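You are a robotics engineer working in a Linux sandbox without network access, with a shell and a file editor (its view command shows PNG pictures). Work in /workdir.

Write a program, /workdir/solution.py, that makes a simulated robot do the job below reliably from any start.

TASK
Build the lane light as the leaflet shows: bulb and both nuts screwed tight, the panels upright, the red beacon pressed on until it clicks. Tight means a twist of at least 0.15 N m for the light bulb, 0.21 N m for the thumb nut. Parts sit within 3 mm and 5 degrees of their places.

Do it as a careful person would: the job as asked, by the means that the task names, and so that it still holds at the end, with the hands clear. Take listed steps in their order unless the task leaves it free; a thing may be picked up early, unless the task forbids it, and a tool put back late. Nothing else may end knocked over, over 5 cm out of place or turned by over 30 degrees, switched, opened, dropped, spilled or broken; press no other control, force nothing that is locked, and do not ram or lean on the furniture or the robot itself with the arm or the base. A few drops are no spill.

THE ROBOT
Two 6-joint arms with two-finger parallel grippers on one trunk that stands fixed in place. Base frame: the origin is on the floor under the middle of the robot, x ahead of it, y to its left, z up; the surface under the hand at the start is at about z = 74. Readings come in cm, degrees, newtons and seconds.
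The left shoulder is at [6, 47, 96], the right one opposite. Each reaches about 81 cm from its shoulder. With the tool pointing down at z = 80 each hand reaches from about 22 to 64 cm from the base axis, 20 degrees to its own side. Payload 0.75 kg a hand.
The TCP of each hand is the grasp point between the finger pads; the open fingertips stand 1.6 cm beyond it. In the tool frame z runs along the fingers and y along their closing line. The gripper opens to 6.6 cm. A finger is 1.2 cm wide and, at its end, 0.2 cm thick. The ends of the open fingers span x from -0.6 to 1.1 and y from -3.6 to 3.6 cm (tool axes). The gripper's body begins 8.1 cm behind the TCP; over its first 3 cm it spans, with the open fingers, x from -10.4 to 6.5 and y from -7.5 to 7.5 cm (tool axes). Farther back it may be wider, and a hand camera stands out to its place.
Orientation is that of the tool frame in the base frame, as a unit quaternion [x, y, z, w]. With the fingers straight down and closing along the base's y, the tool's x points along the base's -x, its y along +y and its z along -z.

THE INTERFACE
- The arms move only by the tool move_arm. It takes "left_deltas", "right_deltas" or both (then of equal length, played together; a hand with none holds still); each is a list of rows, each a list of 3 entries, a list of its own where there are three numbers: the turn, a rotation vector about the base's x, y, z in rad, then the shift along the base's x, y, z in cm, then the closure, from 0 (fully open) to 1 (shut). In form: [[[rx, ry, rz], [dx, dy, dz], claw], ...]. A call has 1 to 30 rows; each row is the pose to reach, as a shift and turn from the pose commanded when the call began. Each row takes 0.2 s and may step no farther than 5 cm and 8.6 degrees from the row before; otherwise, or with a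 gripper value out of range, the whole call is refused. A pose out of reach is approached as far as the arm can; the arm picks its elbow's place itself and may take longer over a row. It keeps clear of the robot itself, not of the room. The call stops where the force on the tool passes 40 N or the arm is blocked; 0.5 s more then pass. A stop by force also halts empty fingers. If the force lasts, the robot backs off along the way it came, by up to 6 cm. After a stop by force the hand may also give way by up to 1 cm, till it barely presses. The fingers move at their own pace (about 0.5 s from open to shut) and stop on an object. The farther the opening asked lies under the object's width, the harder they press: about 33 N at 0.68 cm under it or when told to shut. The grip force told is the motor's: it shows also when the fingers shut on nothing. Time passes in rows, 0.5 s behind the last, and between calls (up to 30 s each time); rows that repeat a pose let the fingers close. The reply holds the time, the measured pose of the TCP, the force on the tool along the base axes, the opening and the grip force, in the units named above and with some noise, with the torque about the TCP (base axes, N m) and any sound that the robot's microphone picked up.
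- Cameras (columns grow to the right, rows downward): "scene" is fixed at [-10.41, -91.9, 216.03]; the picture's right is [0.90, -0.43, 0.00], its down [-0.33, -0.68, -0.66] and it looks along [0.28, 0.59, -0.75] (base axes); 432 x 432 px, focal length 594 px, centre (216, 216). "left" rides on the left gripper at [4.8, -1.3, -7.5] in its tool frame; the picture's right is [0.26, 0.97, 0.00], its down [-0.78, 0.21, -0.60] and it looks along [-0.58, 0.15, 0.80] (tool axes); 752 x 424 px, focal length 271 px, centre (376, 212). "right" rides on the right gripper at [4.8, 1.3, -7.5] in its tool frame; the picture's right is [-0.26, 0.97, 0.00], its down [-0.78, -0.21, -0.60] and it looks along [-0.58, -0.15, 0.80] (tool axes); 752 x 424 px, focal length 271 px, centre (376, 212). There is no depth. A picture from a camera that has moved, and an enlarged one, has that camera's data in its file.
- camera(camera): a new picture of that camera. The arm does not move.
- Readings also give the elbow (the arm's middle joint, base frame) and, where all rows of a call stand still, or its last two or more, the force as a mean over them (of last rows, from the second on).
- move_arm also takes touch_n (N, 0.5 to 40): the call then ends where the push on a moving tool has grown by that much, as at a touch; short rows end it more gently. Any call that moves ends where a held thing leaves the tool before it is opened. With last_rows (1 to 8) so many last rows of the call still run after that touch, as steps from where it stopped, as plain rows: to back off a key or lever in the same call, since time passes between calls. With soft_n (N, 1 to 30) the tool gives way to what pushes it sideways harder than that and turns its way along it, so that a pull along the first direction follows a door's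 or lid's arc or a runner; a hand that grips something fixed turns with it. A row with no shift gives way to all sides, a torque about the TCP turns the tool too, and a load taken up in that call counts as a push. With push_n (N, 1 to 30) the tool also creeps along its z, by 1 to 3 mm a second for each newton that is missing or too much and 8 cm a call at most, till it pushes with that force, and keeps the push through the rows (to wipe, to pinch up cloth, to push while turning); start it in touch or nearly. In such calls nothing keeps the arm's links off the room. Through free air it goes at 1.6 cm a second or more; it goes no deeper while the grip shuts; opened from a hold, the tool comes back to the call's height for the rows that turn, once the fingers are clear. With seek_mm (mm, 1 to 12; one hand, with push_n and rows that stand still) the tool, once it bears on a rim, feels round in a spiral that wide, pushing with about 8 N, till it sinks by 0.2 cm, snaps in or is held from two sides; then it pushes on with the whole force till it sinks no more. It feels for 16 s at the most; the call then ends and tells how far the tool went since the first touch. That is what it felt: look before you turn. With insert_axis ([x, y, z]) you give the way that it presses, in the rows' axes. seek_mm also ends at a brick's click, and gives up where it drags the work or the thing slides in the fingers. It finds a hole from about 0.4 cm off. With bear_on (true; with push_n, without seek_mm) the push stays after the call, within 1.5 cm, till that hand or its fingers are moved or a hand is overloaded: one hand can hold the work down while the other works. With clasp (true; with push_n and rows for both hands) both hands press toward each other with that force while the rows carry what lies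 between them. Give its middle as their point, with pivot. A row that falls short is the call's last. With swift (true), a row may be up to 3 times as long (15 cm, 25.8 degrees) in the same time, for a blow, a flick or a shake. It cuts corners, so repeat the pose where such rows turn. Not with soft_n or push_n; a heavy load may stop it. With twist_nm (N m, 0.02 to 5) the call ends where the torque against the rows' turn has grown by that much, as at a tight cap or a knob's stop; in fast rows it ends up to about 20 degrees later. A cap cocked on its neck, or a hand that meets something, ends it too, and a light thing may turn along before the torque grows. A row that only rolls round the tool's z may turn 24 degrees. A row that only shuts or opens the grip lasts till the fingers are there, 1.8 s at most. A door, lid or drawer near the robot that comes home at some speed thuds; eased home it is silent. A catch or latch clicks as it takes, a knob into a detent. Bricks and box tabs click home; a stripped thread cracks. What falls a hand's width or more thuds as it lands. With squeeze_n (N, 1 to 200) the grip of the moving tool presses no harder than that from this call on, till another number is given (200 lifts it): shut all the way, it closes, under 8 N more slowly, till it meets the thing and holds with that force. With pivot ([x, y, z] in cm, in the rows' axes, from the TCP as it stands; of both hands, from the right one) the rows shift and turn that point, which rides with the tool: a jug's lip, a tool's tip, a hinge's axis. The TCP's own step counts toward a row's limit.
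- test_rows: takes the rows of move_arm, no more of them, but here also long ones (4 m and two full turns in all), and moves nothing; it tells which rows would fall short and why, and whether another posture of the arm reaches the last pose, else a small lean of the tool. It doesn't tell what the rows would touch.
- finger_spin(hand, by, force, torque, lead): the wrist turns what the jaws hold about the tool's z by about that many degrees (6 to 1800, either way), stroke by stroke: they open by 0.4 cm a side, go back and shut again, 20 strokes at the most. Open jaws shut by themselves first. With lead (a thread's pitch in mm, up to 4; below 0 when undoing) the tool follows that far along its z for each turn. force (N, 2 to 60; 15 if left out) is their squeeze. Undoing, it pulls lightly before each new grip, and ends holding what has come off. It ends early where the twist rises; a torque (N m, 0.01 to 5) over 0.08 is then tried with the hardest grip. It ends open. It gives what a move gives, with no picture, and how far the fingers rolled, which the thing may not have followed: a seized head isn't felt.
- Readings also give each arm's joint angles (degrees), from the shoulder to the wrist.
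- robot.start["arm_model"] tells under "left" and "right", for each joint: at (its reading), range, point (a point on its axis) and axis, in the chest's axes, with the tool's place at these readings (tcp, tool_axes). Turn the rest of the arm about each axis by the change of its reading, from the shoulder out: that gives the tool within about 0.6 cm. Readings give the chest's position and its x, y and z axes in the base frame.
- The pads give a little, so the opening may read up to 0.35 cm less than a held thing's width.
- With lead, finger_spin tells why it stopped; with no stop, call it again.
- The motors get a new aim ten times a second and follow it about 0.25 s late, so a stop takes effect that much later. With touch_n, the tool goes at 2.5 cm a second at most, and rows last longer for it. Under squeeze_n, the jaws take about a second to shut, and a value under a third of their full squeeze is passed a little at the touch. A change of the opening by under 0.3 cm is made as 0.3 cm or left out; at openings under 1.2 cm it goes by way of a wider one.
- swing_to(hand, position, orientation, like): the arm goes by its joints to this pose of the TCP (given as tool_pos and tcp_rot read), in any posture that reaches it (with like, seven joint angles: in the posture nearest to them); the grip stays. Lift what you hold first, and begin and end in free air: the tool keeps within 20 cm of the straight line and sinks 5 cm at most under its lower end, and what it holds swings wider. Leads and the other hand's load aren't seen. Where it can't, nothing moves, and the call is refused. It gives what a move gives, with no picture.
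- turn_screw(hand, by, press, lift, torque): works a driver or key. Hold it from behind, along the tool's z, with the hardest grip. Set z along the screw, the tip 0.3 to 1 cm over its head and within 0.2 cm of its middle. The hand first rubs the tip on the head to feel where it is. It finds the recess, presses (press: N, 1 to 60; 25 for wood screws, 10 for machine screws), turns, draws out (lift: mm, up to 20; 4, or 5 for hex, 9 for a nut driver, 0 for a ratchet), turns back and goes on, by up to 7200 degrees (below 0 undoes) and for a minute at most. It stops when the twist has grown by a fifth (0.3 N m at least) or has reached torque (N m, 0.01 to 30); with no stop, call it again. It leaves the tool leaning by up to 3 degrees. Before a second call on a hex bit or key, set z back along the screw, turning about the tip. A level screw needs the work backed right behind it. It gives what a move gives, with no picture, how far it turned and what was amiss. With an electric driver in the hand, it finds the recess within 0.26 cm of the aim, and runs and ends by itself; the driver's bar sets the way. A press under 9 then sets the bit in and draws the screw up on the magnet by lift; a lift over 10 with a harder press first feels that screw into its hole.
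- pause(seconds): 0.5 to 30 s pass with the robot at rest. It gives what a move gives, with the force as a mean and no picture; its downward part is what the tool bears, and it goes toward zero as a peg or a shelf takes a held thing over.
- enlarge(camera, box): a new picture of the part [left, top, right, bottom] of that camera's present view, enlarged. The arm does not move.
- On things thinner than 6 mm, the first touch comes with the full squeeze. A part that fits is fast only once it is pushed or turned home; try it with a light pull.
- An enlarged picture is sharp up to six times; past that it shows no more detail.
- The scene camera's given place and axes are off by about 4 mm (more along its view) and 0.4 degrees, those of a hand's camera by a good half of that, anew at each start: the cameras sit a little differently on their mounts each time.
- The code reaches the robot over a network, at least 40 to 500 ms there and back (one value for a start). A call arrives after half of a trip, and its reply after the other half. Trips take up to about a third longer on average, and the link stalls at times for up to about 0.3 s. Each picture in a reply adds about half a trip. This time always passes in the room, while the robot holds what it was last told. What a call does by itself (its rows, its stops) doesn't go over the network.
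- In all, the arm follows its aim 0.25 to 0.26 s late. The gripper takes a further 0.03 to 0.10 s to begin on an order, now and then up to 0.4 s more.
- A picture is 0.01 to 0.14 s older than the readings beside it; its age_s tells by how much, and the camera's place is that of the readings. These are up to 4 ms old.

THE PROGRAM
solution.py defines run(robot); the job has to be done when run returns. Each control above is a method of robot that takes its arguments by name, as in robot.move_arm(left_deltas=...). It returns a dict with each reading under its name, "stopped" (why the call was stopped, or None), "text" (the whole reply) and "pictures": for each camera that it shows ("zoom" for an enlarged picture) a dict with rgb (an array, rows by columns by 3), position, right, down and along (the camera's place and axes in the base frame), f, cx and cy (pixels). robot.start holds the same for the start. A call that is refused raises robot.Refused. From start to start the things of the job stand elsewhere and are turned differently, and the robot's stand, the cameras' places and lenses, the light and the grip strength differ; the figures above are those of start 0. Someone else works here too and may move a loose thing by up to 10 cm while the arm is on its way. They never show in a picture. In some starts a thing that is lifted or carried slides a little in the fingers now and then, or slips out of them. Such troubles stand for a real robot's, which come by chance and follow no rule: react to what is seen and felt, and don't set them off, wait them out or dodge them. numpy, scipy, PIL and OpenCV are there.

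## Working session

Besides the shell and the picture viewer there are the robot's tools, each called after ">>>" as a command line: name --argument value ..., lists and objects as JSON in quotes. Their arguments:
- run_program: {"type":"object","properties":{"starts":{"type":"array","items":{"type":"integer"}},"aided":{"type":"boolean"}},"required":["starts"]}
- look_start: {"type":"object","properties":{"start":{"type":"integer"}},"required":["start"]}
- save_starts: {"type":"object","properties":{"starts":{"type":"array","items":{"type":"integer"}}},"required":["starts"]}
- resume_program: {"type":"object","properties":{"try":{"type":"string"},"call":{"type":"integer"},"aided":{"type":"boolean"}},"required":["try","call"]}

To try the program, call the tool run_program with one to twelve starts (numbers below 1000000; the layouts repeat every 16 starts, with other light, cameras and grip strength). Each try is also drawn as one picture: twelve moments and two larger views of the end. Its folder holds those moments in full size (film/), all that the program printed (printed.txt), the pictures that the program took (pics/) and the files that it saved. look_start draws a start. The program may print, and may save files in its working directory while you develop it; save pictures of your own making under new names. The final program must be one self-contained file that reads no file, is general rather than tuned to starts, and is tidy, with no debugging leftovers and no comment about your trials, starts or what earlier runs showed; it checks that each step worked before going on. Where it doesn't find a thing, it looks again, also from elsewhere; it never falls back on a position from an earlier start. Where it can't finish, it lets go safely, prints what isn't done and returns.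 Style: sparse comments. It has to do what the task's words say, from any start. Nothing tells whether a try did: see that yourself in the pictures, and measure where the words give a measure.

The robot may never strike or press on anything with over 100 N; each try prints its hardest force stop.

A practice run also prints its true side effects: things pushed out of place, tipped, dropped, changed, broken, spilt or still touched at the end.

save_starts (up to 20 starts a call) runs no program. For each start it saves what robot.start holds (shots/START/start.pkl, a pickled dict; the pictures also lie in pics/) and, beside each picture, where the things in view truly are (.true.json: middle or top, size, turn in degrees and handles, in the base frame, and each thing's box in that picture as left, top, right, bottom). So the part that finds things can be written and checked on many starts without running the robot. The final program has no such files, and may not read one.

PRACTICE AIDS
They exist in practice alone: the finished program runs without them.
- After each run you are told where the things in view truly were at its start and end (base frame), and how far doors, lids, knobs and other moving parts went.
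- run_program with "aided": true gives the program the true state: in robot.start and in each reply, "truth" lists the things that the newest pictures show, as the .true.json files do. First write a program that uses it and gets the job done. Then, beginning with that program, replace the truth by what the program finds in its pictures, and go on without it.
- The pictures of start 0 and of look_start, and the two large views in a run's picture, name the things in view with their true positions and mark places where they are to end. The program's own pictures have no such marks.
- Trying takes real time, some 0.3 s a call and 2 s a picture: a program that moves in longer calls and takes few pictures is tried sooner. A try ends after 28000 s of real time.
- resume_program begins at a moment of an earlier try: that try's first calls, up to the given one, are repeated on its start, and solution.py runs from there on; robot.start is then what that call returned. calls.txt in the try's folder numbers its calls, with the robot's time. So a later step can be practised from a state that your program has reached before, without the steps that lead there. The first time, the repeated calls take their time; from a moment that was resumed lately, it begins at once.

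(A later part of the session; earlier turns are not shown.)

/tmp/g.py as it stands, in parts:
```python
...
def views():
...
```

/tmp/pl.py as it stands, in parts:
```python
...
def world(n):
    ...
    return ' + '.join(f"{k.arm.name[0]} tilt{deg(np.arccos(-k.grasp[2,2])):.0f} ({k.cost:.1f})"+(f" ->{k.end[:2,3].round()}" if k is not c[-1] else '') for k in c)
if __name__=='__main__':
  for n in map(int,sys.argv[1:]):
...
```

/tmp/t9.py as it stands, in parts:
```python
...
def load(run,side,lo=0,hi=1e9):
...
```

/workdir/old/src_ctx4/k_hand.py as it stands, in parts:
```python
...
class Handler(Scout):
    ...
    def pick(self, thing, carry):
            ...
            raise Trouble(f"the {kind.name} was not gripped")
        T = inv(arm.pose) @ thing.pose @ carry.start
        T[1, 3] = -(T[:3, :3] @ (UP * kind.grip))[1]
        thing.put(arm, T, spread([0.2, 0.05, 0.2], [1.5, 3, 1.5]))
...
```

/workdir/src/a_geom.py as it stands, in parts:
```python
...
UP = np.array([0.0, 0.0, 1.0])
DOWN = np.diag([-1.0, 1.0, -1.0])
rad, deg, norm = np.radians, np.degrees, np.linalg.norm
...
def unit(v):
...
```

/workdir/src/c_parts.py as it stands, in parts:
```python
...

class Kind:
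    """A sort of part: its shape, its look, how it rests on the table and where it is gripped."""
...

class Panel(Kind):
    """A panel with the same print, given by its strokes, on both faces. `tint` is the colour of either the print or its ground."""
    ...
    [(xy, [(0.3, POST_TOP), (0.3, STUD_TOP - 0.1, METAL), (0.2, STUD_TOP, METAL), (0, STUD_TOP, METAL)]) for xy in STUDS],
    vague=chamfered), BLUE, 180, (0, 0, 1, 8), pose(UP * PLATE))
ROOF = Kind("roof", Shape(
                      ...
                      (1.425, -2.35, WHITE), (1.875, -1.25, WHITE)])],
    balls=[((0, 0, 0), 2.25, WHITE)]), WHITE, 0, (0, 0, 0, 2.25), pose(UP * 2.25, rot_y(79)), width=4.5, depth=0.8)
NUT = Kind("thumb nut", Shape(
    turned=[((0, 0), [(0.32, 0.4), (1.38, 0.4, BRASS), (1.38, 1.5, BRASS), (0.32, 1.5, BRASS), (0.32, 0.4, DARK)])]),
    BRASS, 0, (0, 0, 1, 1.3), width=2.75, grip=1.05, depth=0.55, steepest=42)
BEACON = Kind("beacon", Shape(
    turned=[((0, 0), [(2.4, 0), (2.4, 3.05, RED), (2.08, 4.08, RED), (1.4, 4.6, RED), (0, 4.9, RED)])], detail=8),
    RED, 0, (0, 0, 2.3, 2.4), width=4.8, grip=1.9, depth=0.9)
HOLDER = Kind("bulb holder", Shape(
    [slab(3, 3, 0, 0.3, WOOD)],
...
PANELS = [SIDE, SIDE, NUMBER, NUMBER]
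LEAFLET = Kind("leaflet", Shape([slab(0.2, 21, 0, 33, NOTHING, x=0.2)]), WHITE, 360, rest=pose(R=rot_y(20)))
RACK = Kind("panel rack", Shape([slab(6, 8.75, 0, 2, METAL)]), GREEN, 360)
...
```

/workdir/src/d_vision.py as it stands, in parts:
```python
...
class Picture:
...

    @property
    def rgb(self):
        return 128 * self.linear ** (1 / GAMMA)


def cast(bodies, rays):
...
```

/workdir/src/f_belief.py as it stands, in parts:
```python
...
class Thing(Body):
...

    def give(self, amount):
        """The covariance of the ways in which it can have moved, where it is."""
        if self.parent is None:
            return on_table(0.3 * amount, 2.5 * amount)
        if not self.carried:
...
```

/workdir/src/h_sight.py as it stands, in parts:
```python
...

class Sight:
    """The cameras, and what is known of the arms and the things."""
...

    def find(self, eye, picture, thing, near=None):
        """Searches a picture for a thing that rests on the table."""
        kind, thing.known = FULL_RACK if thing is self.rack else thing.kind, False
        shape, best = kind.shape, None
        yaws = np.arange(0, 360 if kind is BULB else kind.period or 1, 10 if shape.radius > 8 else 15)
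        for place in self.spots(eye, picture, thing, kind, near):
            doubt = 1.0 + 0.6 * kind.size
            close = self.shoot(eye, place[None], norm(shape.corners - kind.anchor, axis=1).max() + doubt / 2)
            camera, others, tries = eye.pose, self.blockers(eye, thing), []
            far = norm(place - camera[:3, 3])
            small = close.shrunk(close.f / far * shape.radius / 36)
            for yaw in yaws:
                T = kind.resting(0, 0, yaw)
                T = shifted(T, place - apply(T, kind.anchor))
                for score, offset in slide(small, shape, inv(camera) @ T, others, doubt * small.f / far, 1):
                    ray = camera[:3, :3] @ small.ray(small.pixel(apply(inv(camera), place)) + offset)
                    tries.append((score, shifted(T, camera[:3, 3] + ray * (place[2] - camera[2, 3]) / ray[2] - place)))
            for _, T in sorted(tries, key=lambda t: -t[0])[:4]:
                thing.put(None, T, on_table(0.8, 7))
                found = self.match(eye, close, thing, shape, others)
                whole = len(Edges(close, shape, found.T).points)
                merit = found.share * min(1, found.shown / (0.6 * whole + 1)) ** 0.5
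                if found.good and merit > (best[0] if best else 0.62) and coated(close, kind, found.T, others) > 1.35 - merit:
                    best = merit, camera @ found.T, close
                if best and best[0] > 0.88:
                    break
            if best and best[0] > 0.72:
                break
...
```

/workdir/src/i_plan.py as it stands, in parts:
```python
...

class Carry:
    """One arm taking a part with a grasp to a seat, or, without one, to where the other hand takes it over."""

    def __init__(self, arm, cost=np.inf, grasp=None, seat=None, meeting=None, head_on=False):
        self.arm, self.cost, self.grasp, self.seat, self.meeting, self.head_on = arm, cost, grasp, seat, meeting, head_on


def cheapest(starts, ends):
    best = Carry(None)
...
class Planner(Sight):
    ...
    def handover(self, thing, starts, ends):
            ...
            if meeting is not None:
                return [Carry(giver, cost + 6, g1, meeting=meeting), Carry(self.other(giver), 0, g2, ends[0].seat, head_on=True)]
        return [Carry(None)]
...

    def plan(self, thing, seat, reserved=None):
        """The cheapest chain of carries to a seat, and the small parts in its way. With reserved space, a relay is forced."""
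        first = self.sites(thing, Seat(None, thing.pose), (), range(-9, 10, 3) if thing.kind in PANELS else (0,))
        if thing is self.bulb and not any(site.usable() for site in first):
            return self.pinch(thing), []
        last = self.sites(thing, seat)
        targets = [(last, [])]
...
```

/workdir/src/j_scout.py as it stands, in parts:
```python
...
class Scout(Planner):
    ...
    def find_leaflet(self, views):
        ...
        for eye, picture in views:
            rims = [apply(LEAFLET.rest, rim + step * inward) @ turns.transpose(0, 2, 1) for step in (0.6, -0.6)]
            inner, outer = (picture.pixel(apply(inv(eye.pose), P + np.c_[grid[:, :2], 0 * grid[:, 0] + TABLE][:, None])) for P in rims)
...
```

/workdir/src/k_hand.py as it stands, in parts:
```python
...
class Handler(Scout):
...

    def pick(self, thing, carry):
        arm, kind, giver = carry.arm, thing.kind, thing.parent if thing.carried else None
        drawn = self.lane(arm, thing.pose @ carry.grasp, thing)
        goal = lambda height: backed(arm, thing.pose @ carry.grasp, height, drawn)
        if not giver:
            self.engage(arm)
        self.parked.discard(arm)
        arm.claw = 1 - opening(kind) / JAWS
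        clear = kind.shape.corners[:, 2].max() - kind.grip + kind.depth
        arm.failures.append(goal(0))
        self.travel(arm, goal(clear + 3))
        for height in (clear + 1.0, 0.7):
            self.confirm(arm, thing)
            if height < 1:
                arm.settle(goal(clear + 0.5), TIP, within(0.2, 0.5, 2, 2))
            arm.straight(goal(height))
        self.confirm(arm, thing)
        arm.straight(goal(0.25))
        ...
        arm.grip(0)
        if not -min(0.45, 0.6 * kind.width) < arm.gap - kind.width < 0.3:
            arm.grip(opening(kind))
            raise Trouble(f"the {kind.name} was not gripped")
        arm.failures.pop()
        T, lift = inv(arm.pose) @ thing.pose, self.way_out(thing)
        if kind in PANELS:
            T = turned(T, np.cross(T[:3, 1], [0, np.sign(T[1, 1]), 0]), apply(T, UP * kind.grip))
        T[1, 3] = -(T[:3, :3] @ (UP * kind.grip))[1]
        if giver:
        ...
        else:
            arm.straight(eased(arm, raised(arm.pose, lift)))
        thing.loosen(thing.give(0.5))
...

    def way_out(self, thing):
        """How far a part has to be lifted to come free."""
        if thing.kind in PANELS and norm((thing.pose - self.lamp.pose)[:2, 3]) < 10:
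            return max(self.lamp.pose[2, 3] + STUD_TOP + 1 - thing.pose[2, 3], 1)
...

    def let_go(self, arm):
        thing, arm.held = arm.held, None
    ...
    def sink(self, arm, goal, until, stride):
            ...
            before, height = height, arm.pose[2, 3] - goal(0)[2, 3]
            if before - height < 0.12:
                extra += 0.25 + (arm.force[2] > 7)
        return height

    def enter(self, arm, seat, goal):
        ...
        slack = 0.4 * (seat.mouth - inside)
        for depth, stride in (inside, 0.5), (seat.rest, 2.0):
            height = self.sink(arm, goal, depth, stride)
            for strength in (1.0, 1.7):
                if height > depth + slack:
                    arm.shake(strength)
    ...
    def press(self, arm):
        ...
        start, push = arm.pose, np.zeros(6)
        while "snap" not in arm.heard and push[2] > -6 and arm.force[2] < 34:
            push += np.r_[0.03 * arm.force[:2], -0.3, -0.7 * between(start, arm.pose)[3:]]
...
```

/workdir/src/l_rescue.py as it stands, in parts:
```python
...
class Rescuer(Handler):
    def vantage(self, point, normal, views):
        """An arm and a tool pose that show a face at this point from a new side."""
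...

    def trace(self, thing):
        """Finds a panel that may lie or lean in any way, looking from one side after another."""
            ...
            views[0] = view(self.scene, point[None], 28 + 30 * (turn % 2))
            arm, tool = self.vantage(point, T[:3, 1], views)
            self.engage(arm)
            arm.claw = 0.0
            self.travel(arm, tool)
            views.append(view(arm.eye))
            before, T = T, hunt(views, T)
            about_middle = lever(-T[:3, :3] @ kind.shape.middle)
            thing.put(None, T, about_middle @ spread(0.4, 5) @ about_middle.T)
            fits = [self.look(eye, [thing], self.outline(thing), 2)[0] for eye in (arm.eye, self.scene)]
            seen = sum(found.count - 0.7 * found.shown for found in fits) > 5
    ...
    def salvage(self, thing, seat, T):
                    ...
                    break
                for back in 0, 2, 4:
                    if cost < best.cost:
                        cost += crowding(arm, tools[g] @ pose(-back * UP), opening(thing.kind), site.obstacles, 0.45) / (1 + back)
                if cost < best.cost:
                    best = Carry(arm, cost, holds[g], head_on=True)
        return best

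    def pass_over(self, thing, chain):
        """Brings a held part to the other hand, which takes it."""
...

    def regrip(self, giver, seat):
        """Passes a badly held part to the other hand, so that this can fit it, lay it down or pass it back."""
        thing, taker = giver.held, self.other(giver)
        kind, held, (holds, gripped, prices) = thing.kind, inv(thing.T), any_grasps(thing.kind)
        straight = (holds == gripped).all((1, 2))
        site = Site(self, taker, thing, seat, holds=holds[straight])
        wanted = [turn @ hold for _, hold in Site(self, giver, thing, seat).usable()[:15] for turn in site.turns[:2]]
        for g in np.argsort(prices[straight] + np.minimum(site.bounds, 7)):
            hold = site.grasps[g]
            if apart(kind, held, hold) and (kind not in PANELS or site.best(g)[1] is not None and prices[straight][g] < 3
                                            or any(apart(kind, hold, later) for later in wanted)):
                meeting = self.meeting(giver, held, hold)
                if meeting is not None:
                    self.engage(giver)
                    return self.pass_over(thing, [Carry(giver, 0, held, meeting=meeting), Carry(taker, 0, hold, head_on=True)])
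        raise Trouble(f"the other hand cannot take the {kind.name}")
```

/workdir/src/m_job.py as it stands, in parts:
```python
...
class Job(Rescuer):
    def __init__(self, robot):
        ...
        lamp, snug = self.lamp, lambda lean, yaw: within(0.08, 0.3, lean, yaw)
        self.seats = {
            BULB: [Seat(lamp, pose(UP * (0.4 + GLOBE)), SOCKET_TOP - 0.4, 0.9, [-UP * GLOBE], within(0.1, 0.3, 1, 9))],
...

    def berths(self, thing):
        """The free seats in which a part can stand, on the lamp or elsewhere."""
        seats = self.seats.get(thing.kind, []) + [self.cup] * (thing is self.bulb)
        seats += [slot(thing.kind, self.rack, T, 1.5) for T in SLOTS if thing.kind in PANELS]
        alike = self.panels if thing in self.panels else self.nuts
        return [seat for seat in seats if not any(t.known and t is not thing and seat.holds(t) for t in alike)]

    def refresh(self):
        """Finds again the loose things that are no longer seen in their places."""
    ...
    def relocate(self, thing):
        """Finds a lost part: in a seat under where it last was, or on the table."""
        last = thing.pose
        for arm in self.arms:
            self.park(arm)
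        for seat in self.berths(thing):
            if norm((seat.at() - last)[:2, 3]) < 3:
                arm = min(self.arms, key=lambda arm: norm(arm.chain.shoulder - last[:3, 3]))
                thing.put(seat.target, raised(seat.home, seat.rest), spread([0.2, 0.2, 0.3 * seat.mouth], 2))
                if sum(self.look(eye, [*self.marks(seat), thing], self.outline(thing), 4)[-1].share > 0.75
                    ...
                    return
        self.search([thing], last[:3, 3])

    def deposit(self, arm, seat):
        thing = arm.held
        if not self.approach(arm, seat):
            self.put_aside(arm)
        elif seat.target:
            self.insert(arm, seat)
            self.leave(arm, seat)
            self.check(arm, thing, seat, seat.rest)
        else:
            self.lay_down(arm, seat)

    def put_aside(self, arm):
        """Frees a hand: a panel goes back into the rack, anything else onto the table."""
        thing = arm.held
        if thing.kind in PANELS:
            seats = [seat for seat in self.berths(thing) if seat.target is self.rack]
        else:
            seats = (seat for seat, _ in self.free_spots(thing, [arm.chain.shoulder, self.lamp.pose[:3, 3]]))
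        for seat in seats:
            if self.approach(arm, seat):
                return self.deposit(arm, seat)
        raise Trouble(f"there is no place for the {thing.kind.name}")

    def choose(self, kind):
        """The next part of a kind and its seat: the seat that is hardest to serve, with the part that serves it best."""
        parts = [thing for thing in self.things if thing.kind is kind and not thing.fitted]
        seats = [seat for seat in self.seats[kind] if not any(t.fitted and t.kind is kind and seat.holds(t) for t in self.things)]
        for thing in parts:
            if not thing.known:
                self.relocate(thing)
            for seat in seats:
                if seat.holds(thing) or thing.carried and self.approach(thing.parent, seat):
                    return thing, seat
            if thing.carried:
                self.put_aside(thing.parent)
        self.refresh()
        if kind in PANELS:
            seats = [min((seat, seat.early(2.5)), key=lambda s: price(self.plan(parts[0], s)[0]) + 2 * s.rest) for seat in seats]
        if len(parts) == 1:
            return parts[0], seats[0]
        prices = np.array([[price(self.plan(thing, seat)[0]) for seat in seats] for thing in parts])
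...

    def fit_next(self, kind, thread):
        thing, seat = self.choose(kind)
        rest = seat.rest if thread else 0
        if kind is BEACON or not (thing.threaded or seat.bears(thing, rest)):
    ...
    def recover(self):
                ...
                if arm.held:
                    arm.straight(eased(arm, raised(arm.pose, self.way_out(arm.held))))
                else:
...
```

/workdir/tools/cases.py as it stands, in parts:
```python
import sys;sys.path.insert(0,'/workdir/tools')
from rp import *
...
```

```bash
cd /workdir && cat > /tmp/e.py <<'E'
import sys;sys.path.insert(0,'/workdir/tools')
from sub import *
cut('c','class Kind:','class Panel(Kind)','''def lying(height, tilt):
    return pose(UP * height, rot_y(tilt))


class Kind:
    """A sort of part: its shape, its look, the ways it can rest on the table (the usual one first) and where it is gripped."""

    def __init__(self, name, shape, paint, period, patch=(0, 0, 0, 0), rests=(pose(),), width=0.0, grip=0.0, depth=0.0, steepest=66):
        self.name, self.shape, self.paint, self.period, self.rests = name, shape, paint, period, rests
        self.anchor, self.size = np.array(patch[:3], float), patch[3]
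        self.width, self.grip, self.depth, self.steepest = width, grip, depth, steepest

    def resting(self, x, y, yaw):
        return flat(x, y, yaw) @ self.rests[0]

    def settled(self, T):
        """The resting pose that is nearest to T."""
        rest = min(self.rests, key=lambda rest: abs(lean_of(rest) - lean_of(T)))
        return flat(*T[:2, 3], yaw_of(T) if rest[2, 2] > 0.9 else deg(np.arctan2(T[1, 2], T[0, 2]))) @ rest


''')
sub('c','(0, 0, 1, 8), pose(UP * PLATE))','(0, 0, 1, 8), [lying(PLATE, 0)])')
sub('c','pose(UP * 2.25, rot_y(79)), width','[lying(2.25, 79)], width')
cut('c','NUT = Kind(','HOLDER = Kind','''NUT = Kind("thumb nut", Shape(
    turned=[((0, 0), [(0.32, 0), (0.75, 0, BRASS), (0.75, 0.4, BRASS), (1.38, 0.4, BRASS), (1.38, 1.5, BRASS), (0.32, 1.5, BRASS), (0.32, 0, DARK)])]),
    BRASS, 0, (0, 0, 1, 1.3), [pose(), lying(1.5, 180), lying(1.38, 90)], width=2.75, grip=1.05, depth=0.55, steepest=42)
BEACON = Kind("beacon", Shape(
    turned=[((0, 0), [(0, 0.01), (2.4, 0, RED), (2.4, 3.05, RED), (2.08, 4.08, RED), (1.4, 4.6, RED), (0, 4.9, RED)])], detail=8),
    RED, 0, (0, 0, 2.3, 2.4), [pose(), lying(4.9, 180), lying(2.4, 90), lying(3.46, 112)], width=4.8, grip=1.9, depth=0.9)
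''')
sub('c','(0, 0.01), (2.4, 0, RED)','(0, 0), (2.4, 0, RED)')
sub('c','rest=pose(R=rot_y(20)))','rests=[lying(0, 20)])')
sub('j','LEAFLET.rest,','LEAFLET.rests[0],')
sub('f','''    def give(self, amount):''','''    @property
    def fallen(self):
        return self.parent is None and abs(lean_of(self.T) - lean_of(self.kind.rests[0])) > 12

    def give(self, amount):''')
sub('f','''        if self.parent is None:
            return on_table(0.3''','''        if self.parent is None and self.kind not in PANELS:
            return on_table(0.3''')
cut('h','    def find(self',None,'''    def find(self, eye, picture, thing, near=None):
        """Searches a picture for a thing that rests on the table. One that was lost `near` a place may lie any way up."""
        kind, thing.known = FULL_RACK if thing is self.rack else thing.kind, False
        shape, best, rests = kind.shape, None, kind.rests[:1] if near is None else kind.rests
        for place in self.spots(eye, picture, thing, kind, near):
            doubt = 1.0 + 0.6 * kind.size
            close = self.shoot(eye, place[None], norm(shape.corners - kind.anchor, axis=1).max() + doubt / 2)
            camera, others = eye.pose, self.blockers(eye, thing)
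            for rest in rests:
                for T in guesses(close, camera, kind, rest, place, doubt, others):
                    thing.put(None, T, on_table(0.8, 7))
                    found = self.match(eye, close, thing, shape, others)
                    whole = len(Edges(close, shape, found.T).points)
                    merit = found.share * min(1, found.shown / (0.6 * whole + 1)) ** 0.5 - 0.03 * (rest is not rests[0])
                    if found.good and merit > (best[0] if best else 0.62) and coated(close, kind, found.T, others) > 1.35 - merit:
                        best = merit, camera @ found.T, close
                        if merit > 0.88:
                            break
            if best and best[0] > 0.72:
                break
        if best:
            thing.lay(kind.settled(best[1]), 0.8, 7)
            found = self.match(eye, best[2], thing, shape, self.blockers(eye, thing))
            thing.loosen(spread([20, 20, 0.15 * (thing is self.lamp)], [0, 0, 20]))
            self.learn(eye, best[2], thing, shape, found)
        return bool(best)
''')
sub('h','''class Sight:''','''def guesses(picture, camera, kind, rest, place, doubt, others):
    """The four poses, resting so and within `doubt` of a place, at which a part's edges match best."""
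    eye, tries = camera[:3, 3], []
    small = picture.shrunk(picture.f / norm(place - eye) * kind.shape.radius / 36)
    for yaw in np.arange(0, 360 if abs(rest[2, 2]) < 0.9 else kind.period or 1, 10 if kind.shape.radius > 8 else 15):
        T = flat(0, 0, yaw) @ rest
        anchor = apply(T, kind.anchor)
        along = lambda ray: shifted(T, eye + ray * (anchor[2] - eye[2]) / ray[2] - anchor)
        for score, offset in slide(small, kind.shape, inv(camera) @ along(place - eye), others, doubt * small.f / norm(place - eye), 1):
            tries.append((score, along(camera[:3, :3] @ small.ray(small.pixel(apply(inv(camera), place)) + offset))))
    return [T for _, T in sorted(tries, key=lambda t: -t[0])[:4]]


class Sight:''')
cut('k','    def pick(self','        self.travel(arm, goal(clear + 3))','''    def pick(self, thing, carry):
        arm, kind, giver = carry.arm, thing.kind, thing.parent if thing.carried else None
        drawn, body = self.lane(arm, thing.pose @ carry.grasp, thing), solids([(kind.shape, thing.pose)])

        def goal(back):
            tool = thing.pose @ carry.grasp
            return eased(arm, tool @ pose(-UP * back)) if carry.head_on else backed(arm, tool, back, drawn)

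        if not giver:
            self.engage(arm)
        self.parked.discard(arm)
        arm.claw = 1 - opening(kind) / JAWS
        clear = kind.shape.corners[:, 2].max() - kind.grip + kind.depth
        while carry.head_on and clear < 6 and clearance(solids([(finger_boxes(0), goal(clear))]), body) < 0:
            clear += 0.25
        arm.failures.append(goal(0))
''')
sub('k','''            T = turned(T, np.cross(T[:3, 1], [0, np.sign(T[1, 1]), 0]), apply(T, UP * kind.grip))
''','''            axis = np.cross(T[:3, 1], [0, np.sign(T[1, 1]), 0])
            T = turned(T, unit(axis) * np.arcsin(norm(axis)), TIP - UP * kind.depth)
''')
sub('k','''        T, lift = inv(arm.pose) @ thing.pose, self.way_out(thing)
''','''        T = inv(arm.pose) @ thing.pose
''')
sub('k','raised(arm.pose, lift)','raised(arm.pose, self.way_out(thing))')
cut('k','        if thing.kind in PANELS and norm((thing.pose - self.lamp.pose)','    def let_go','''        others, lift = solids([(t.kind.shape, t.pose) for t in self.things if t.known and t is not thing]), 3.5
        while thing.kind in PANELS and lift < 14 and clearance(solids([(thing.kind.shape, raised(thing.pose, lift))]), others) < 0.9:
            lift += 0.5
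        return lift

''')
sub('k','''        for depth, stride in (inside, 0.5), (seat.rest, 2.0):
            height = self.sink(arm, goal, depth, stride)
            for strength in (1.0, 1.7):
                if height > depth + slack:''','''        for depth, stride, enough in (inside, 0.5, slack), (seat.rest, 2.0, 2.5 if thing.kind in PANELS else slack):
            height = self.sink(arm, goal, depth, stride)
            for strength in (1.0, 1.7):
                if height > depth + enough:''')
sub('k','push[2] > -6 and','push[2] > -10 and')
E
python3 /tmp/e.py; grep -n "PRINT\|STEP" runs/029_start41/log.txt | head -30; grep -n "PRINT\|STEP" runs/029_start43/log.txt | head; C=170 tools/lg.sh 029 43 1 2000 "see|edge" | grep -n -B12 -A6 '!!.*force' | head -60
```

```text
25:[29] STEP bulb t=33
178:[128] STEP side panel t=247
233:[157] PRINT setback: the side panel has turned in the fingers
236:[159] STEP side panel t=293
298:[196] STEP side panel t=327
377:[246] STEP number panel t=396
460:[293] STEP number panel t=458
541:[345] STEP roof t=525
581:[373] PRINT setback: the roof is not where it was
583:[374] STEP roof t=584
693:[448] STEP thumb nut t=677
1043:[692] STEP thumb nut t=1298
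1331:[859] STEP beacon t=1684
1475:[942] PRINT The lane light is built.
25:[28] STEP bulb t=32
29:[31] PRINT setback: the bulb is not where it was
31:[32] STEP bulb t=43
37:[38] PRINT setback: the bulb is not where it was
39:[39] STEP bulb t=59
313:[227] STEP side panel t=458
422:[295] STEP side panel t=563
502:[344] STEP number panel t=627
585:[389] STEP number panel t=684
680:[449] STEP roof t=759
261-[277] straight right [-0.08 0.02 -0.16 -0.17 0.01 0.29] F [-0.3 0.4 1.3]
262-[277] sink to 9.70 got 9.34 F [-0.3 0.4 1.3]
263-[280] watch 0.05 [-0.08 -0.01 9.32] lean [0.15 0.2 ]
264-[281] straight right [-0.05 0.01 -0.2 -0.32 0.08 0.52] F [0.5 0.1 1.7]
265-[282] straight right [0.01 0.06 -0.21 -0.21 0.13 0.41] F [0.5 1. 1.5]
266-[283] straight right [0. 0.01 -0.18 -0.15 0.21 0.48] F [-0.1 -0.1 1.6]
267-[284] straight right [0.2 0.07 0.75 0.31 -0.59 0.26] F [-4.7 -3.4 11.6]
268-[285] straight right [0.21 0.05 1.69 0.36 -1.63 0.34] F [-13.6 -11. 24.9]
269-[285] sink to 0.00 got 1.49 F [-13.6 -11. 24.9]
270-[286] shake (1.0,)
271-[287] straight right [0.21 0.1 1.67 0.4 -1.33 0.29] F [-17.1 -15.7 19.9]
272-[287] sink to 0.00 got 1.47 F [-17.1 -15.7 19.9]
273:[288] !! row 3 (right hand): the force on the tool passed its limit at 41 N (the readings are from after the stop) []
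274-[288] shake (1.7,)
275-[289] straight right [0.2 0.09 1.66 0.44 -1.18 -0.05] F [-9. -7.9 12.5]
276-[289] sink to 0.00 got 1.46 F [-9. -7.9 12.5]
277-[290] send right 2 F [-2.3 -2.5 -0.5] T [-0.08 -0.01 0.01] gap 0.31 [48.2 -9.57 88.72] [38.71 0.05]
278-[291] grip right (2.6,) gap 2.58 0.10
279-[292] straight right [0.34 0.4 1.06 0.98 -0.88 -0.22] F [2.4 4.5 -2.5]
```

```bash
cd /workdir && cat > /tmp/e.py <<'E'
import sys;sys.path.insert(0,'/workdir/tools')
from sub import *
sub('k','''            if before - height < 0.12:
                extra += 0.25 + (arm.force[2] > 7)
''','''            if before - height < 0.12 or arm.pose[2, 3] > target[2, 3] + 0.7:
                extra += 0.25 + (arm.force[2] > 7)
''')
cut('l','    def vantage(self','    def trace','''    def visit(self, point, normal, cameras):
        """Takes a hand to where it sees a face at this point from a new side. Returns its camera."""
        options = []
        for arm, bearing, rise, far in itertools.product(self.arms, range(0, 360, 20), (40, 52, 64, 76, 88), (28, 35)):
            ray = rot_z(bearing) @ rot_y(-rise)[:, 0]
            novelty = min(norm(ray - unit(camera[:3, 3] - point)) for camera in cameras)
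            merit = 2 * min(novelty, 0.6) + 0.6 * abs(ray @ normal) + 0.7 * ray[2] + far / 100
            options.append((merit, arm, facing(arm, point + far * ray, point, 19)))
        for _, arm, tool in sorted(options, key=lambda option: -option[0]):
            q, room = arm.chain.solve(tool)
            if room > 8 and tool[0, 3] > 16 and clearance(solids(arm.bodies(q, JAWS)), self.obstacles(arm, (), False)) > 3.5:
                self.engage(arm)
                arm.claw = 0.0
                self.travel(arm, tool)
                return arm.eye
        raise Trouble("no hand can look there")

    def inspect(self, thing):
        """Looks at a part from near by, to see which way it lies."""
        point = thing.pose[:3, 3]
        eye = self.visit(point, np.array([1, 0, 0]), [self.scene.pose])
        if not self.scan(eye, [thing], point):
            raise Trouble(f"the {thing.kind.name} is not where it seemed to be")

''')
sub('l','''            arm, tool = self.vantage(point, T[:3, 1], views)
            self.engage(arm)
            arm.claw = 0.0
            self.travel(arm, tool)
            views.append(view(arm.eye))
''','''            eye = self.visit(point, T[:3, 1], [view.camera for view in views])
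            views.append(view(eye))
''')
sub('l','''fits = [self.look(eye, [thing], self.outline(thing), 2)[0] for eye in (arm.eye, self.scene)]''','''fits = [self.look(e, [thing], self.outline(thing), 2)[0] for e in (eye, self.scene)]''')
sub('l','''    def pass_over(self''','''    def plan(self, thing, seat, reserved=None):
        if thing.fallen:
            return [self.salvage(thing, seat, thing.pose), Carry(None, DETOUR)], []
        return super().plan(thing, seat, reserved)

    def pass_over(self''')
cut('m','    def berths(self','    def refresh','''    def berths(self, thing):
        """The free seats in which a part can stand."""
        seats = self.seats.get(thing.kind, []) + [self.cup] * (thing is self.bulb)
        twins = [t for t in self.things if t.known and t.kind is thing.kind and t is not thing]
        return [seat for seat in seats if not any(map(seat.holds, twins))]

''')
sub('m','''under where it last was, or on the table."""''','''under where it last was, or wherever it has got to."""''')
sub('m','''        self.search([thing], last[:3, 3])
''','''        thing.put(None, last, on_table(3, 30))
        if thing.kind in PANELS:
            return self.trace(thing)
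        self.search([thing], last[:3, 3])
        if thing is not self.roof:
            self.inspect(thing)
''')
cut('m','    def deposit(self','    def fit_next','''    def deposit(self, arm, seat):
        thing = arm.held
        if seat.target:
            self.insert(arm, seat)
            self.leave(arm, seat)
            self.check(arm, thing, seat, seat.rest)
        else:
            self.lay_down(arm, seat)

    def put_aside(self, arm):
        """Frees a hand, if it can: a panel goes back into the rack, anything else onto the table."""
        thing = arm.held
        if thing.kind in PANELS:
            others = solids([(t.kind.shape, t.pose) for t in self.panels if t is not thing])
            seats = [slot(thing.kind, self.rack, T, 1.5) for T in SLOTS]
            seats = [seat for seat in seats if clearance(solids([(thing.kind.shape, seat.at())]), others) > 1.5]
        else:
            seats = (seat for seat, _ in self.free_spots(thing, [arm.chain.shoulder, self.lamp.pose[:3, 3]]))
        seat = next((seat for seat in seats if self.approach(arm, seat)), None)
        if seat:
            self.deposit(arm, seat)
        return bool(seat)

    def choose(self, kind):
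        """The next part of a kind and its seat: the seat that is hardest to serve, with the part that serves it best."""
        parts = [thing for thing in self.things if thing.kind is kind and not thing.fitted]
        seats = [seat for seat in self.seats[kind] if not any(t.fitted and t.kind is kind and seat.holds(t) for t in self.things)]
        for thing in parts:
            if thing.carried:
                return thing, self.aims.get(thing, seats[0])
        for thing in parts:
            if not thing.known:
                self.relocate(thing)
            for seat in seats:
                if seat.holds(thing):
                    return thing, seat
        self.refresh()
        if kind in PANELS:
            seats = [min((seat.early(2.5), seat), key=lambda s: min(price(self.plan(parts[0], s)[0]) + 2 * s.rest, DETOUR)) for seat in seats]
        if len(parts) == 1:
            return parts[0], seats[0]
        prices = np.array([[price(self.plan(thing, seat)[0]) for seat in seats] for thing in parts])
        order = min(([0, 1], [1, 0]), key=lambda order: np.minimum(prices[order, [0, 1]], 99).sum())
        hardest = np.nan_to_num(prices[order, [0, 1]], posinf=0).argmax()
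        return parts[order[hardest]], seats[hardest]

    def fetch(self, thing, seat):
        """Passes a part on, over the table or from hand to hand, till a hand holds it that can fit it. Returns that arm."""
        for _ in range(9):
            if thing.carried:
                arm = thing.parent
                if self.approach(arm, seat):
                    return arm
                if not (thing.kind not in PANELS and self.put_aside(arm) or self.regrip(arm, seat) or self.put_aside(arm)):
                    raise Trouble(f"the {thing.kind.name} sits badly in the fingers")
                continue
            part, (chain, blockers) = thing, self.plan(thing, seat)
            if blockers:
                part, reserved = blockers[0], [(thing.kind.shape, chain[0].seat.at())]
                chain = min((self.plan(part, s, reserved)[0] for s in self.seats[part.kind]), key=price)
            elif np.isinf(price(chain)) and thing is not self.bulb:
                chain = [self.salvage(thing, seat, thing.pose)]
            if np.isinf(price(chain)):
                raise Trouble(f"no hand can take the {part.kind.name} to its place")
            carry = chain[0]
            self.pick(part, carry)
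            if carry.meeting is not None:
                self.pass_over(part, chain)
            elif carry.seat not in (seat, None) and self.approach(carry.arm, carry.seat):
                self.deposit(carry.arm, carry.seat)
            elif part is not thing:
                self.put_aside(carry.arm)
        raise Trouble(f"the {thing.kind.name} did not get to its place")

''')
sub('m','''        thing, seat = self.choose(kind)
''','''        for arm in self.arms:
            if arm.held and arm.held.kind is not kind:
                self.put_aside(arm)
        thing, seat = self.choose(kind)
        self.aims[thing] = seat
''')
sub('m','''        self.seats = {''','''        self.aims = {}
        self.seats = {''')
cut('l','    def regrip(self',None,'''    def regrip(self, giver, seat):
        """Passes a badly held part to the other hand, which can then fit it, lay it down or pass it back. Returns whether it did."""
        thing, taker = giver.held, self.other(giver)
        kind, held = thing.kind, inv(thing.T)
        theirs, ours = ([turn @ hold for _, hold in site.usable()[:40] for turn in site.turns]
                        for site in (Site(self, arm, thing, seat) for arm in (taker, giver)))
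        holds, gripped, prices = any_grasps(kind)
        others = (holds[g] for g in np.argsort(prices) if (holds[g] == gripped[g]).all() and apart(kind, held, holds[g])
                  and (kind not in PANELS or any(apart(kind, holds[g], later) for later in ours)))
        for hold in itertools.chain((hold for hold in theirs if apart(kind, held, hold)), itertools.islice(others, 100)):
            meeting = self.meeting(giver, held, hold)
            if meeting is not None:
                self.engage(giver)
                self.pass_over(thing, [Carry(giver, 0, held, meeting=meeting), Carry(taker, 0, hold, head_on=True)])
                return True
        return False
''')
E
python3 /tmp/e.py; cp -r old/src_029 /tmp/src029; time python3 tools/pl2.py 0 1 2 3 4 5 6 7 8 9 10 11 12 13 14 15
```

```text
0 bulb l81(9.3) | side l6(2.2) | side l0(1.8) | numb l6(2.1) | numb l0(1.9) | roof r24(3.7)>[ 30. -15.] + l30(3.9) | thum l24(3.3) | thum l12(3.0) | beac r0(1.8)>[30. -9.] + l18(2.5)
1 bulb l77(3.2) 8s | side l24(4.1) | side l0(2.0) | numb l30(4.6) | numb l0(2.1) | roof [beac r24(3.3)>[51. -4.] + r30(4.2)] r30(4.7)>>[ 41.  -17.5] [thum l0(2.2)>[45. 36.] + l0(1.9)] r42(6.4)>[35. 16.] + l6(2.2) 32s | thum l36(5.1) | thum l0(1.9) | beac r24(3.4)>[35.  4.] + l12(2.1) 11s
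2 bulb l63(6.2) | roof r48(6.1) | thum r36(5.3) | thum l12(3.4) | beac r48(6.1)
3 bulb r54(6.6) | side l42(10.2) + r18(0.0) | side l24(4.0) | numb l24(7.6) | numb* l48(6.8) | roof r18(2.6) | thum r18(4.3) | thum r6(2.1) | beac r6(2.6)
4 bulb l72(6.9) | side l30(4.4) | side l0(2.0) | numb l18(3.4) | numb l0(2.0) | roof r36(5.0) | thum r30(4.1) | thum l0(2.2) | beac r36(4.8)
5 bulb l72(7.2) | side l24(4.1) | side l0(2.0) | numb l30(4.3) | numb l0(2.1) | roof [thum l0(2.2)>[33. 24.] + l0(2.0)] r42(5.7)>[35. 10.] + l6(2.1) 13s | thum r0(2.2)>[ 33. -12.] + l30(3.9) 12s | thum l0(2.1) | beac r24(3.4)>[35.  4.] + l12(2.1) 11s
6 bulb r99(2.9)>[34.  7.] + l36(5.8) 16s | side l24(4.1) | side l0(2.0) | numb l30(4.7) | numb l0(2.2) | roof [thum l36(5.7)>[43. 39.] + l0(1.9)] r30(4.8)>[35.  9.] + l6(2.1) 37s | thum r0(2.2)>[ 33. -13.] + l30(4.0) 13s | thum l0(1.9) | beac r12(2.7)>[35.  3.] + l12(2.1)
7 bulb l72(7.5) | side l0(2.0) | side l6(1.8) | numb l0(2.0) | numb l6(1.9) | roof l30(3.7) | thum l30(5.9) 28s | thum r0(2.3)>[29. -0.] + l0(2.1) 11s | beac r6(2.1)>[31. -0.] + l6(1.9)
8 bulb r36(5.9) | side l18(3.4) | side l0(2.1) | numb l12(2.6) | numb l0(2.0) | roof r30(3.6) | thum l36(5.9) | thum r24(3.5) | beac r30(4.0)
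9 bulb r54(6.1)>[38. -5.] + l18(2.5) | side l24(4.0) | side l0(1.9) | numb l24(4.3) | numb l0(2.1) | roof [thum l0(2.4)>[33. 24.] + l0(2.0)] r24(3.5)>[35. 10.] + l6(2.1) 18s | thum r0(2.2)>[ 33. -14.] + l30(4.3) 17s | thum l0(2.1) | beac r12(2.8)>[35.  4.] + l12(2.1)
10 bulb r45(4.4)>[33. -5.] + l9(2.2) | roof r48(6.4) | thum l30(4.7) | thum l24(4.0) | beac r48(6.4)
11 bulb r72(7.3) | side l18(10.5) + r36(0.0) | side l24(3.5) | numb* l54(7.9) | numb l18(3.9) | roof r24(3.5) | thum r36(4.5) | thum r24(3.6) | beac r24(3.6)
12 bulb l36(7.9) | side l18(2.9) | side l0(2.0) | numb l12(2.7) | numb l0(2.2) | roof l36(5.7) | thum r42(5.4) | thum l30(4.5) | beac r48(6.5)
13 bulb l54(7.0) | side l36(5.5) | side l0(1.8) | numb l18(3.0) | numb l6(2.0) | roof r18(2.6) | thum r30(4.8) | thum r18(3.4) | beac r18(3.2)
14 bulb l36(6.2) | side l18(2.9) | side l0(1.8) | numb l12(2.6) | numb l0(2.0) | roof r48(6.7) | thum r0(2.8)>[28.  2.] + l0(2.0) 25s | thum r42(5.5) | beac r48(6.6)
15 bulb l86(3.4) | side l18(2.7) | side l0(1.8) | numb l18(3.3) | numb l0(2.0) | roof r42(6.1)>[35. 15.] + l0(2.0) | thum r0(2.3)>[33. -7.] + l24(3.1) 12s | thum l24(4.6) | beac r0(1.8)>[35. -9.] + l24(2.9)
real	3m12.466s
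user	6m6.172s
sys	0m0.394s
```

```bash
cd /workdir && cat > /tmp/e.py <<'E'
import sys;sys.path.insert(0,'/workdir/tools')
from sub import *
sub('l','''    def visit(self, point, normal, cameras):
        """Takes a hand to where it sees a face at this point from a new side. Returns its camera."""
        options = []
''','''    def visit(self, thing, point, normal, cameras):
        """Takes a hand to where it sees a thing's face at this point from a new side. Returns its camera."""
        options, around = [], [(t.kind.shape, shifted(t.pose, -point)) for t in self.things if t.known and t is not thing]
''')
sub('l','''0.7 * ray[2] + far / 100
''','''0.7 * ray[2] + far / 100
            merit -= 2 * (cast(around, unit(ray + 0.15 * np.r_[np.eye(3), -np.eye(3)]))[2] >= 0).mean()
''')
cut('l','        point = thing.pose[:3, 3]\n        eye = self.visit','    def trace','''        T = thing.pose
        point = apply(T, thing.kind.anchor)
        if not self.scan(self.visit(thing, point, np.array([1, 0, 0]), [self.scene.pose]), [thing], point):
            thing.lay(T)

''')
sub('l','self.visit(point, T','self.visit(thing, point, T')
E
python3 /tmp/e.py; cat > tools/sv.py <<'E'
# salvage feasibility for fallen poses of run 030, moved onto other layouts
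import sys;sys.path.insert(0,'/workdir/tools')
from cases import *
from pl import world
def poses():
    if os.path.exists('/workdir/tools/rel.pkl'): return pickle.load(open('/workdir/tools/rel.pkl','rb'))
    found=pickle.load(open('/workdir/tools/found.pkl','rb'));out=[]
    for name,k,ns in cases():
        if (name,k) not in found: continue
        R=get(name);j,_,_=R.at(ns[2]);th=j.things[k];T=found[name,k];c=apply(T,th.kind.shape.middle)
        tr=[t for n in ns for t in R.calls[n][3]['truth'] if t['name']==th.kind.name];tr=min(tr,key=lambda t:norm(t['centre']-c))
        if norm(tr['centre']-c)<1: out.append((name,k,inv(j.rack.pose)@T))
    pickle.dump(out,open('/workdir/tools/rel.pkl','wb'));return out
def setup(n,k,T,twin=True):
    j=world(n);th=j.things[k];Z=np.zeros((6,6))
    j.bulb.put(j.lamp,j.seats[BULB][0].home,Z);j.bulb.fitted=j.bulb.known=True
    if th.kind is NUMBER:
        for t,s in zip(j.panels[:2],j.seats[SIDE]): t.put(j.lamp,s.home,Z);t.fitted=True
    th.put(None,j.rack.pose@T,Z);return j,th
def one(i):
    name,k,T=P[i];out=[]
    for n in (0,1,3,4,7,11,13):
        j,th=setup(n,k,T);t=time.time();c=j.salvage(th,j.seats[th.kind][0].early(2.5),th.pose)
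        out.append(f'{c.cost:.1f}({time.time()-t:.0f}s)')
    C=apply(T,th.kind.shape.corners[[0,4,5,1]])
    return f'{i} {name} {k} lean {lean_of(T):.0f} {C.round(1).tolist()} '+' '.join(out)
P=poses()
if __name__=='__main__':
    from multiprocessing import Pool
    for s in Pool(2).imap(one,range(len(P))): print(s,flush=True)
E
time python3 tools/sv.py
```

```text
0 030/0 10 lean 48 [[12.3, -0.7, 2.0], [-3.0, -0.4, 1.8], [-2.9, 7.6, 9.1], [12.3, 7.3, 9.4]] 2.4(1s) 6.1(0s) 10.8(0s) 4.6(0s) 3.5(0s) 7.4(0s) 4.4(0s)
1 030/0 8 lean 102 [[4.1, -6.5, 3.0], [-5.1, -7.8, 2.6], [-3.5, -18.3, 0.3], [5.7, -17.0, 0.7]] inf(1s) 12.0(0s) 11.9(0s) 12.2(0s) inf(0s) 12.2(0s) 12.4(0s)
2 030/2 10 lean 26 [[-5.8, 2.1, 1.5], [9.4, 2.5, 0.8], [10.0, -2.2, 10.6], [-5.2, -2.6, 11.3]] 1.9(0s) 2.9(0s) 4.2(0s) 2.4(0s) 1.7(0s) 5.1(0s) 2.2(0s)
3 030/2 8 lean 102 [[-4.3, -5.8, 2.9], [5.0, -5.2, 2.8], [5.6, -15.8, 0.5], [-3.6, -16.4, 0.6]] inf(1s) 11.2(0s) 11.3(0s) 11.2(0s) inf(0s) 11.3(0s) 11.4(0s)
4 030/3 10 lean 45 [[-6.9, -0.6, 2.1], [8.4, -0.6, 2.1], [8.5, 7.1, 9.8], [-6.8, 7.1, 9.8]] 3.4(0s) 4.9(0s) 9.3(0s) 4.0(0s) 3.2(0s) 7.0(0s) 3.8(0s)
5 030/3 9 lean 11 [[-6.4, -5.4, 1.5], [2.9, -5.8, 1.7], [2.6, -7.8, 12.4], [-6.7, -7.5, 12.2]] 1.8(0s) 2.4(0s) 5.1(0s) 2.7(0s) 1.4(0s) 5.1(0s) 3.8(0s)
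6 030/4 9 lean 110 [[3.7, 6.2, 4.1], [3.7, -3.1, 4.0], [13.9, -3.1, 0.4], [14.0, 6.2, 0.4]] inf(0s) inf(0s) inf(0s) 14.2(0s) inf(0s) inf(0s) inf(0s)
7 030/7 10 lean 60 [[-7.2, 6.7, 2.0], [8.1, 6.2, 2.3], [7.7, -3.2, 7.8], [-7.6, -2.7, 7.5]] 1.9(0s) 2.8(0s) 4.4(0s) 2.2(0s) 2.6(0s) 5.1(0s) 2.3(0s)
8 030/7 8 lean 104 [[-4.7, -6.2, 2.8], [4.6, -6.1, 2.7], [4.6, -16.7, 0.0], [-4.7, -16.7, 0.1]] inf(0s) 11.9(0s) 12.0(0s) 12.0(0s) inf(0s) 12.0(0s) 12.1(0s)
9 030/8 11 lean 88 [[-1.2, 13.5, 3.8], [13.6, 13.6, 0.1], [13.8, 2.7, 0.5], [-1.0, 2.6, 4.2]] 12.2(0s) 11.4(0s) inf(0s) 9.6(0s) 11.2(0s) 9.5(0s) 9.5(0s)
10 030/8 9 lean 29 [[-2.5, -2.9, 0.6], [6.7, -3.0, 2.0], [5.1, -8.0, 11.6], [-4.1, -7.9, 10.2]] 2.3(0s) 2.7(0s) 5.4(0s) 3.0(0s) 1.7(0s) 5.4(0s) 4.4(0s)
11 030/9 10 lean 43 [[-9.0, 4.5, 2.0], [6.3, 4.5, 2.0], [6.3, -2.9, 10.0], [-9.0, -2.9, 10.0]] 1.8(0s) 3.0(0s) 4.3(0s) 2.4(0s) 2.1(0s) 5.1(0s) 2.5(0s)
12 030/9 8 lean 5 [[-3.3, -7.0, 0.7], [6.0, -7.0, 0.6], [6.0, -6.0, 11.4], [-3.3, -6.0, 11.5]] 2.4(0s) 3.7(0s) 5.7(0s) 3.9(0s) 2.1(0s) 5.7(0s) 5.3(0s)
real	0m11.811s
user	0m18.957s
sys	0m1.106s
```

```bash
cd /workdir && cat > /tmp/e.py <<'E'
import sys;sys.path.insert(0,'/workdir/tools')
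from sub import *
cut('i','class Carry:','def cheapest','''class Carry:
    """One arm taking a part with a grasp to a seat, or to a meeting with the other hand. It comes from above, or along `way`."""

    def __init__(self, arm, cost=np.inf, grasp=None, seat=None, meeting=None, way=None):
        self.arm, self.cost, self.grasp, self.seat, self.meeting, self.way = arm, cost, grasp, seat, meeting, way


''')
sub('i','ends[0].seat, head_on=True)','ends[0].seat, way=UP)')
sub('k','return eased(arm, tool @ pose(-UP * back)) if carry.head_on else backed(arm, tool, back, drawn)','return backed(arm, tool, back, drawn) if carry.way is None else eased(arm, tool @ pose(-back * carry.way))')
sub('k','while carry.head_on and clear','while carry.way is not None and clear')
sub('k','''        if not -min(0.45, 0.6 * kind.width) < arm.gap - kind.width < 0.3:
''','''        T = inv(arm.pose) @ thing.pose
        askew = np.cross(T[:3, 1], [0, np.sign(T[1, 1]), 0]) * (kind in PANELS)
        if not -min(0.45, 0.6 * kind.width) < arm.gap - kind.width < 0.3 + 2 * norm(askew):
''')
cut('k','''        T = inv(arm.pose) @ thing.pose
        if kind in PANELS:''','        T[1, 3] = ','''        T = turned(T, unit(askew) * np.arcsin(norm(askew)), TIP - UP * kind.depth)
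''')
cut('k','    def way_out(self','    def let_go','''    def lift_out(self, arm):
        """Raises the held part till it is free."""
        thing, lift = arm.held, 3.5
        obstacles = self.obstacles(arm, [thing], False)
        while thing.kind in PANELS and lift < 14 and clearance(solids([(thing.kind.shape, raised(thing.pose, lift))]), obstacles) < 0.9:
            lift += 0.5
        arm.straight(eased(arm, raised(arm.pose, lift)))

''')
sub('k','arm.straight(eased(arm, raised(arm.pose, self.way_out(thing))))','self.lift_out(arm)')
sub('m','arm.straight(eased(arm, raised(arm.pose, self.way_out(arm.held))))','self.lift_out(arm)')
sub('l','''                for back in 0, 2, 4:
                    if cost < best.cost:
                        cost += crowding(arm, tools[g] @ pose(-back * UP), opening(thing.kind), site.obstacles, 0.45) / (1 + back)
                if cost < best.cost:
                    best = Carry(arm, cost, holds[g], head_on=True)''','''                way = unit(UP + (inv(holds[g]) @ gripped[g])[:3, 2])
                for back in 0, 2, 4:
                    if cost < best.cost:
                        cost += crowding(arm, tools[g] @ pose(-back * way), opening(thing.kind), site.obstacles, 0.45) / (1 + back)
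                if cost < best.cost:
                    best = Carry(arm, cost, holds[g], way=way)''')
sub('l','Carry(taker, 0, hold, head_on=True)','Carry(taker, 0, hold, way=UP)')
sub('l','''    def pass_over(self''','''    def examine(self, arm):
        """Shows a panel that was picked up somehow to the other cameras, to see how it sits in the fingers and which way up."""
        thing, eye, middle = arm.held, self.other(arm).eye, arm.held.kind.shape.middle
        self.engage(arm)
        self.travel(arm, pose((32, 14 * arm.side, 109), DOWN))
        thing.loosen(thing.give(4))
        picture = self.shoot(eye, self.outline(thing), 4)
        if self.measure(eye, picture, thing).good:
            turns = np.array([pose(), turned(pose(), [0, np.pi, 0], middle)])
            scores = View(picture, eye.pose, thing.kind, [], -np.inf).score(thing.pose @ turns, 0.1)
            thing.put(arm, thing.T @ turns[scores.argmax()], spread(0.1, 0.8))
        self.look(self.scene, [thing], self.outline(thing), 4)

    def pass_over(self''')
sub('m','''            elif carry.seat not in (seat, None) and''','''            elif carry.way is not None and part.kind in PANELS:
                self.examine(carry.arm)
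            elif carry.seat not in (seat, None) and''')
E
python3 /tmp/e.py; cat > /tmp/b.py <<'E'
import sys;sys.path.insert(0,'/workdir/tools')
from sv import *
opts=list(itertools.product(range(4), np.linspace(-1, 1, 7), range(-60, 61, 15), (0, 180), range(-48, 49, 12)))
for i in 1,3,9,0,4:
  name,k,T=P[i]
  for n in (0,1,3,7):
    j,th=setup(n,k,T);c=j.salvage(th,j.seats[th.kind][0].early(2.5),th.pose)
    if not c.arm: print(i,n,'none',j.rack.pose[:2,3],yaw_of(j.rack.pose),apply(th.pose,th.kind.shape.middle));continue
    g=np.abs(any_grasps(th.kind)[0]-c.grasp).sum((1,2)).argmin();tool=th.pose@c.grasp;q,room=c.arm.chain.solve(tool)
    *links,f=c.arm.bodies(q,2.6);ob=j.obstacles(c.arm,[th],False)
    print(i,n,c.arm.name,'%.1f'%c.cost,np.array(opts[g]),tool[:3,3],tool[:3,2],q.round(),'body %.2f tips %.2f'%(clearance(solids(links),ob),clearance(solids([f]),ob)))
print(j.arms[0].chain.limits)
E
python3 /tmp/b.py
```

```text
1 0 none [39.8 42.9] -52.99999999999999 [30.12 35.18 75.44]
1 1 left 12.0 [  1.     0.33  15.   180.    48.  ] [45.47 39.95 76.5 ] [ 0.17 -0.66 -0.73] [-10.  35. 116.  66.  48. 129.] body 2.70 tips 0.11
1 3 left 11.9 [  3.    -0.33  15.   180.    48.  ] [42.   23.19 76.85] [ 0.55  0.49 -0.67] [ 53.  41. 103. -59.  60.  80.] body 2.22 tips 0.23
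1 7 none [42.6 47.7] -113.0 [31.08 52.22 75.44]
3 0 none [39.8 42.9] -52.99999999999999 [31.53 35.83 75.92]
3 1 left 11.3 [  3.   0.  15.   0. -36.] [46.02 39.61 76.61] [ 0.12 -0.78 -0.62] [-12.  40. 111.  67.  59. 121.] body 1.20 tips 0.20
3 3 left 11.4 [  3.   0.  15.   0. -36.] [44.35 30.72 76.61] [-0.38 -0.69 -0.62] [  3.  48.  91.  47.  76. 124.] body 1.20 tips 0.20
3 7 none [42.6 47.7] -113.0 [32.34 51.33 75.92]
9 0 left 12.8 [  3.  -1.  15. 180. -48.] [49.47 50.78 78.85] [ 0.46 -0.22 -0.86] [-13.  25. 120.  62.  21. -27.] body 2.01 tips 2.21
9 1 left 11.4 [  3.  -1.  15. 180. -24.] [69.83 42.98 78.33] [ 0.44 -0.67 -0.6 ] [-10.  63.  55.  62.  56. -20.] body 1.79 tips 0.43
9 3 none [53.4 23. ] -113.0 [58.38 13.99 76.34]
9 7 left 11.3 [  3.     0.33  15.     0.   -36.  ] [48.86 45.6  78.81] [-0.5  -0.47 -0.73] [ -9.  54.  67.  23.  96. 139.] body 1.61 tips 0.26
0 0 left 2.4 [  0.  -1.   0.   0. -12.] [51.84 38.04 83.24] [-0.46 -0.35 -0.81] [  2.  51.  60.  22.  98. 125.] body 4.00 tips 1.25
0 1 left 7.0 [  0.   1. -15.   0. -48.] [63.54 43.23 83.49] [ 0.07 -0.26 -0.96] [-2. 51. 54. 16. 72. 98.] body 4.00 tips 0.78
0 3 left 10.8 [  1.   0.   0. 180. -36.] [57.27 24.15 80.13] [ 0.03 -0.91 -0.42] [  5.  56.  75.  75.  69. -84.] body 3.04 tips 0.13
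0 7 left 4.2 [  0.    -0.67   0.   180.   -24.  ] [45.14 36.68 83.43] [-0.37  0.15 -0.92] [ 16.  36.  84.  -2.  83. -98.] body 2.04 tips -0.08
4 0 left 3.8 [ 0.   -0.33  0.    0.   36.  ] [44.22 47.82 83.81] [-0.13 -0.09 -0.99] [ -4.  22. 105.   5.  61. -60.] body 4.00 tips 0.61
4 1 left 5.5 [ 0. -1. 30.  0. 36.] [62.63 46.56 83.86] [-0.   -0.52 -0.86] [-10.  57.  46.  31.  84. -87.] body 4.00 tips 0.61
4 3 left 9.6 [  0.     0.33 -15.   180.    48.  ] [58.25 18.41 83.83] [-0.05 -0.25 -0.97] [24. 58. 40. 15. 80. 88.] body 4.00 tips 1.04
4 7 left 3.6 [ 0.  0.  0.  0. 36.] [48.21 44.33 83.8 ] [-0.14  0.07 -0.99] [   5.   29.   93.   -3.   67. -106.] body 4.00 tips 0.61
[[-175.  175.]
 [-104.   70.]
 [   2.  178.]
 [-175.  175.]
 [-105.  126.]
 [-175.  175.]]
```

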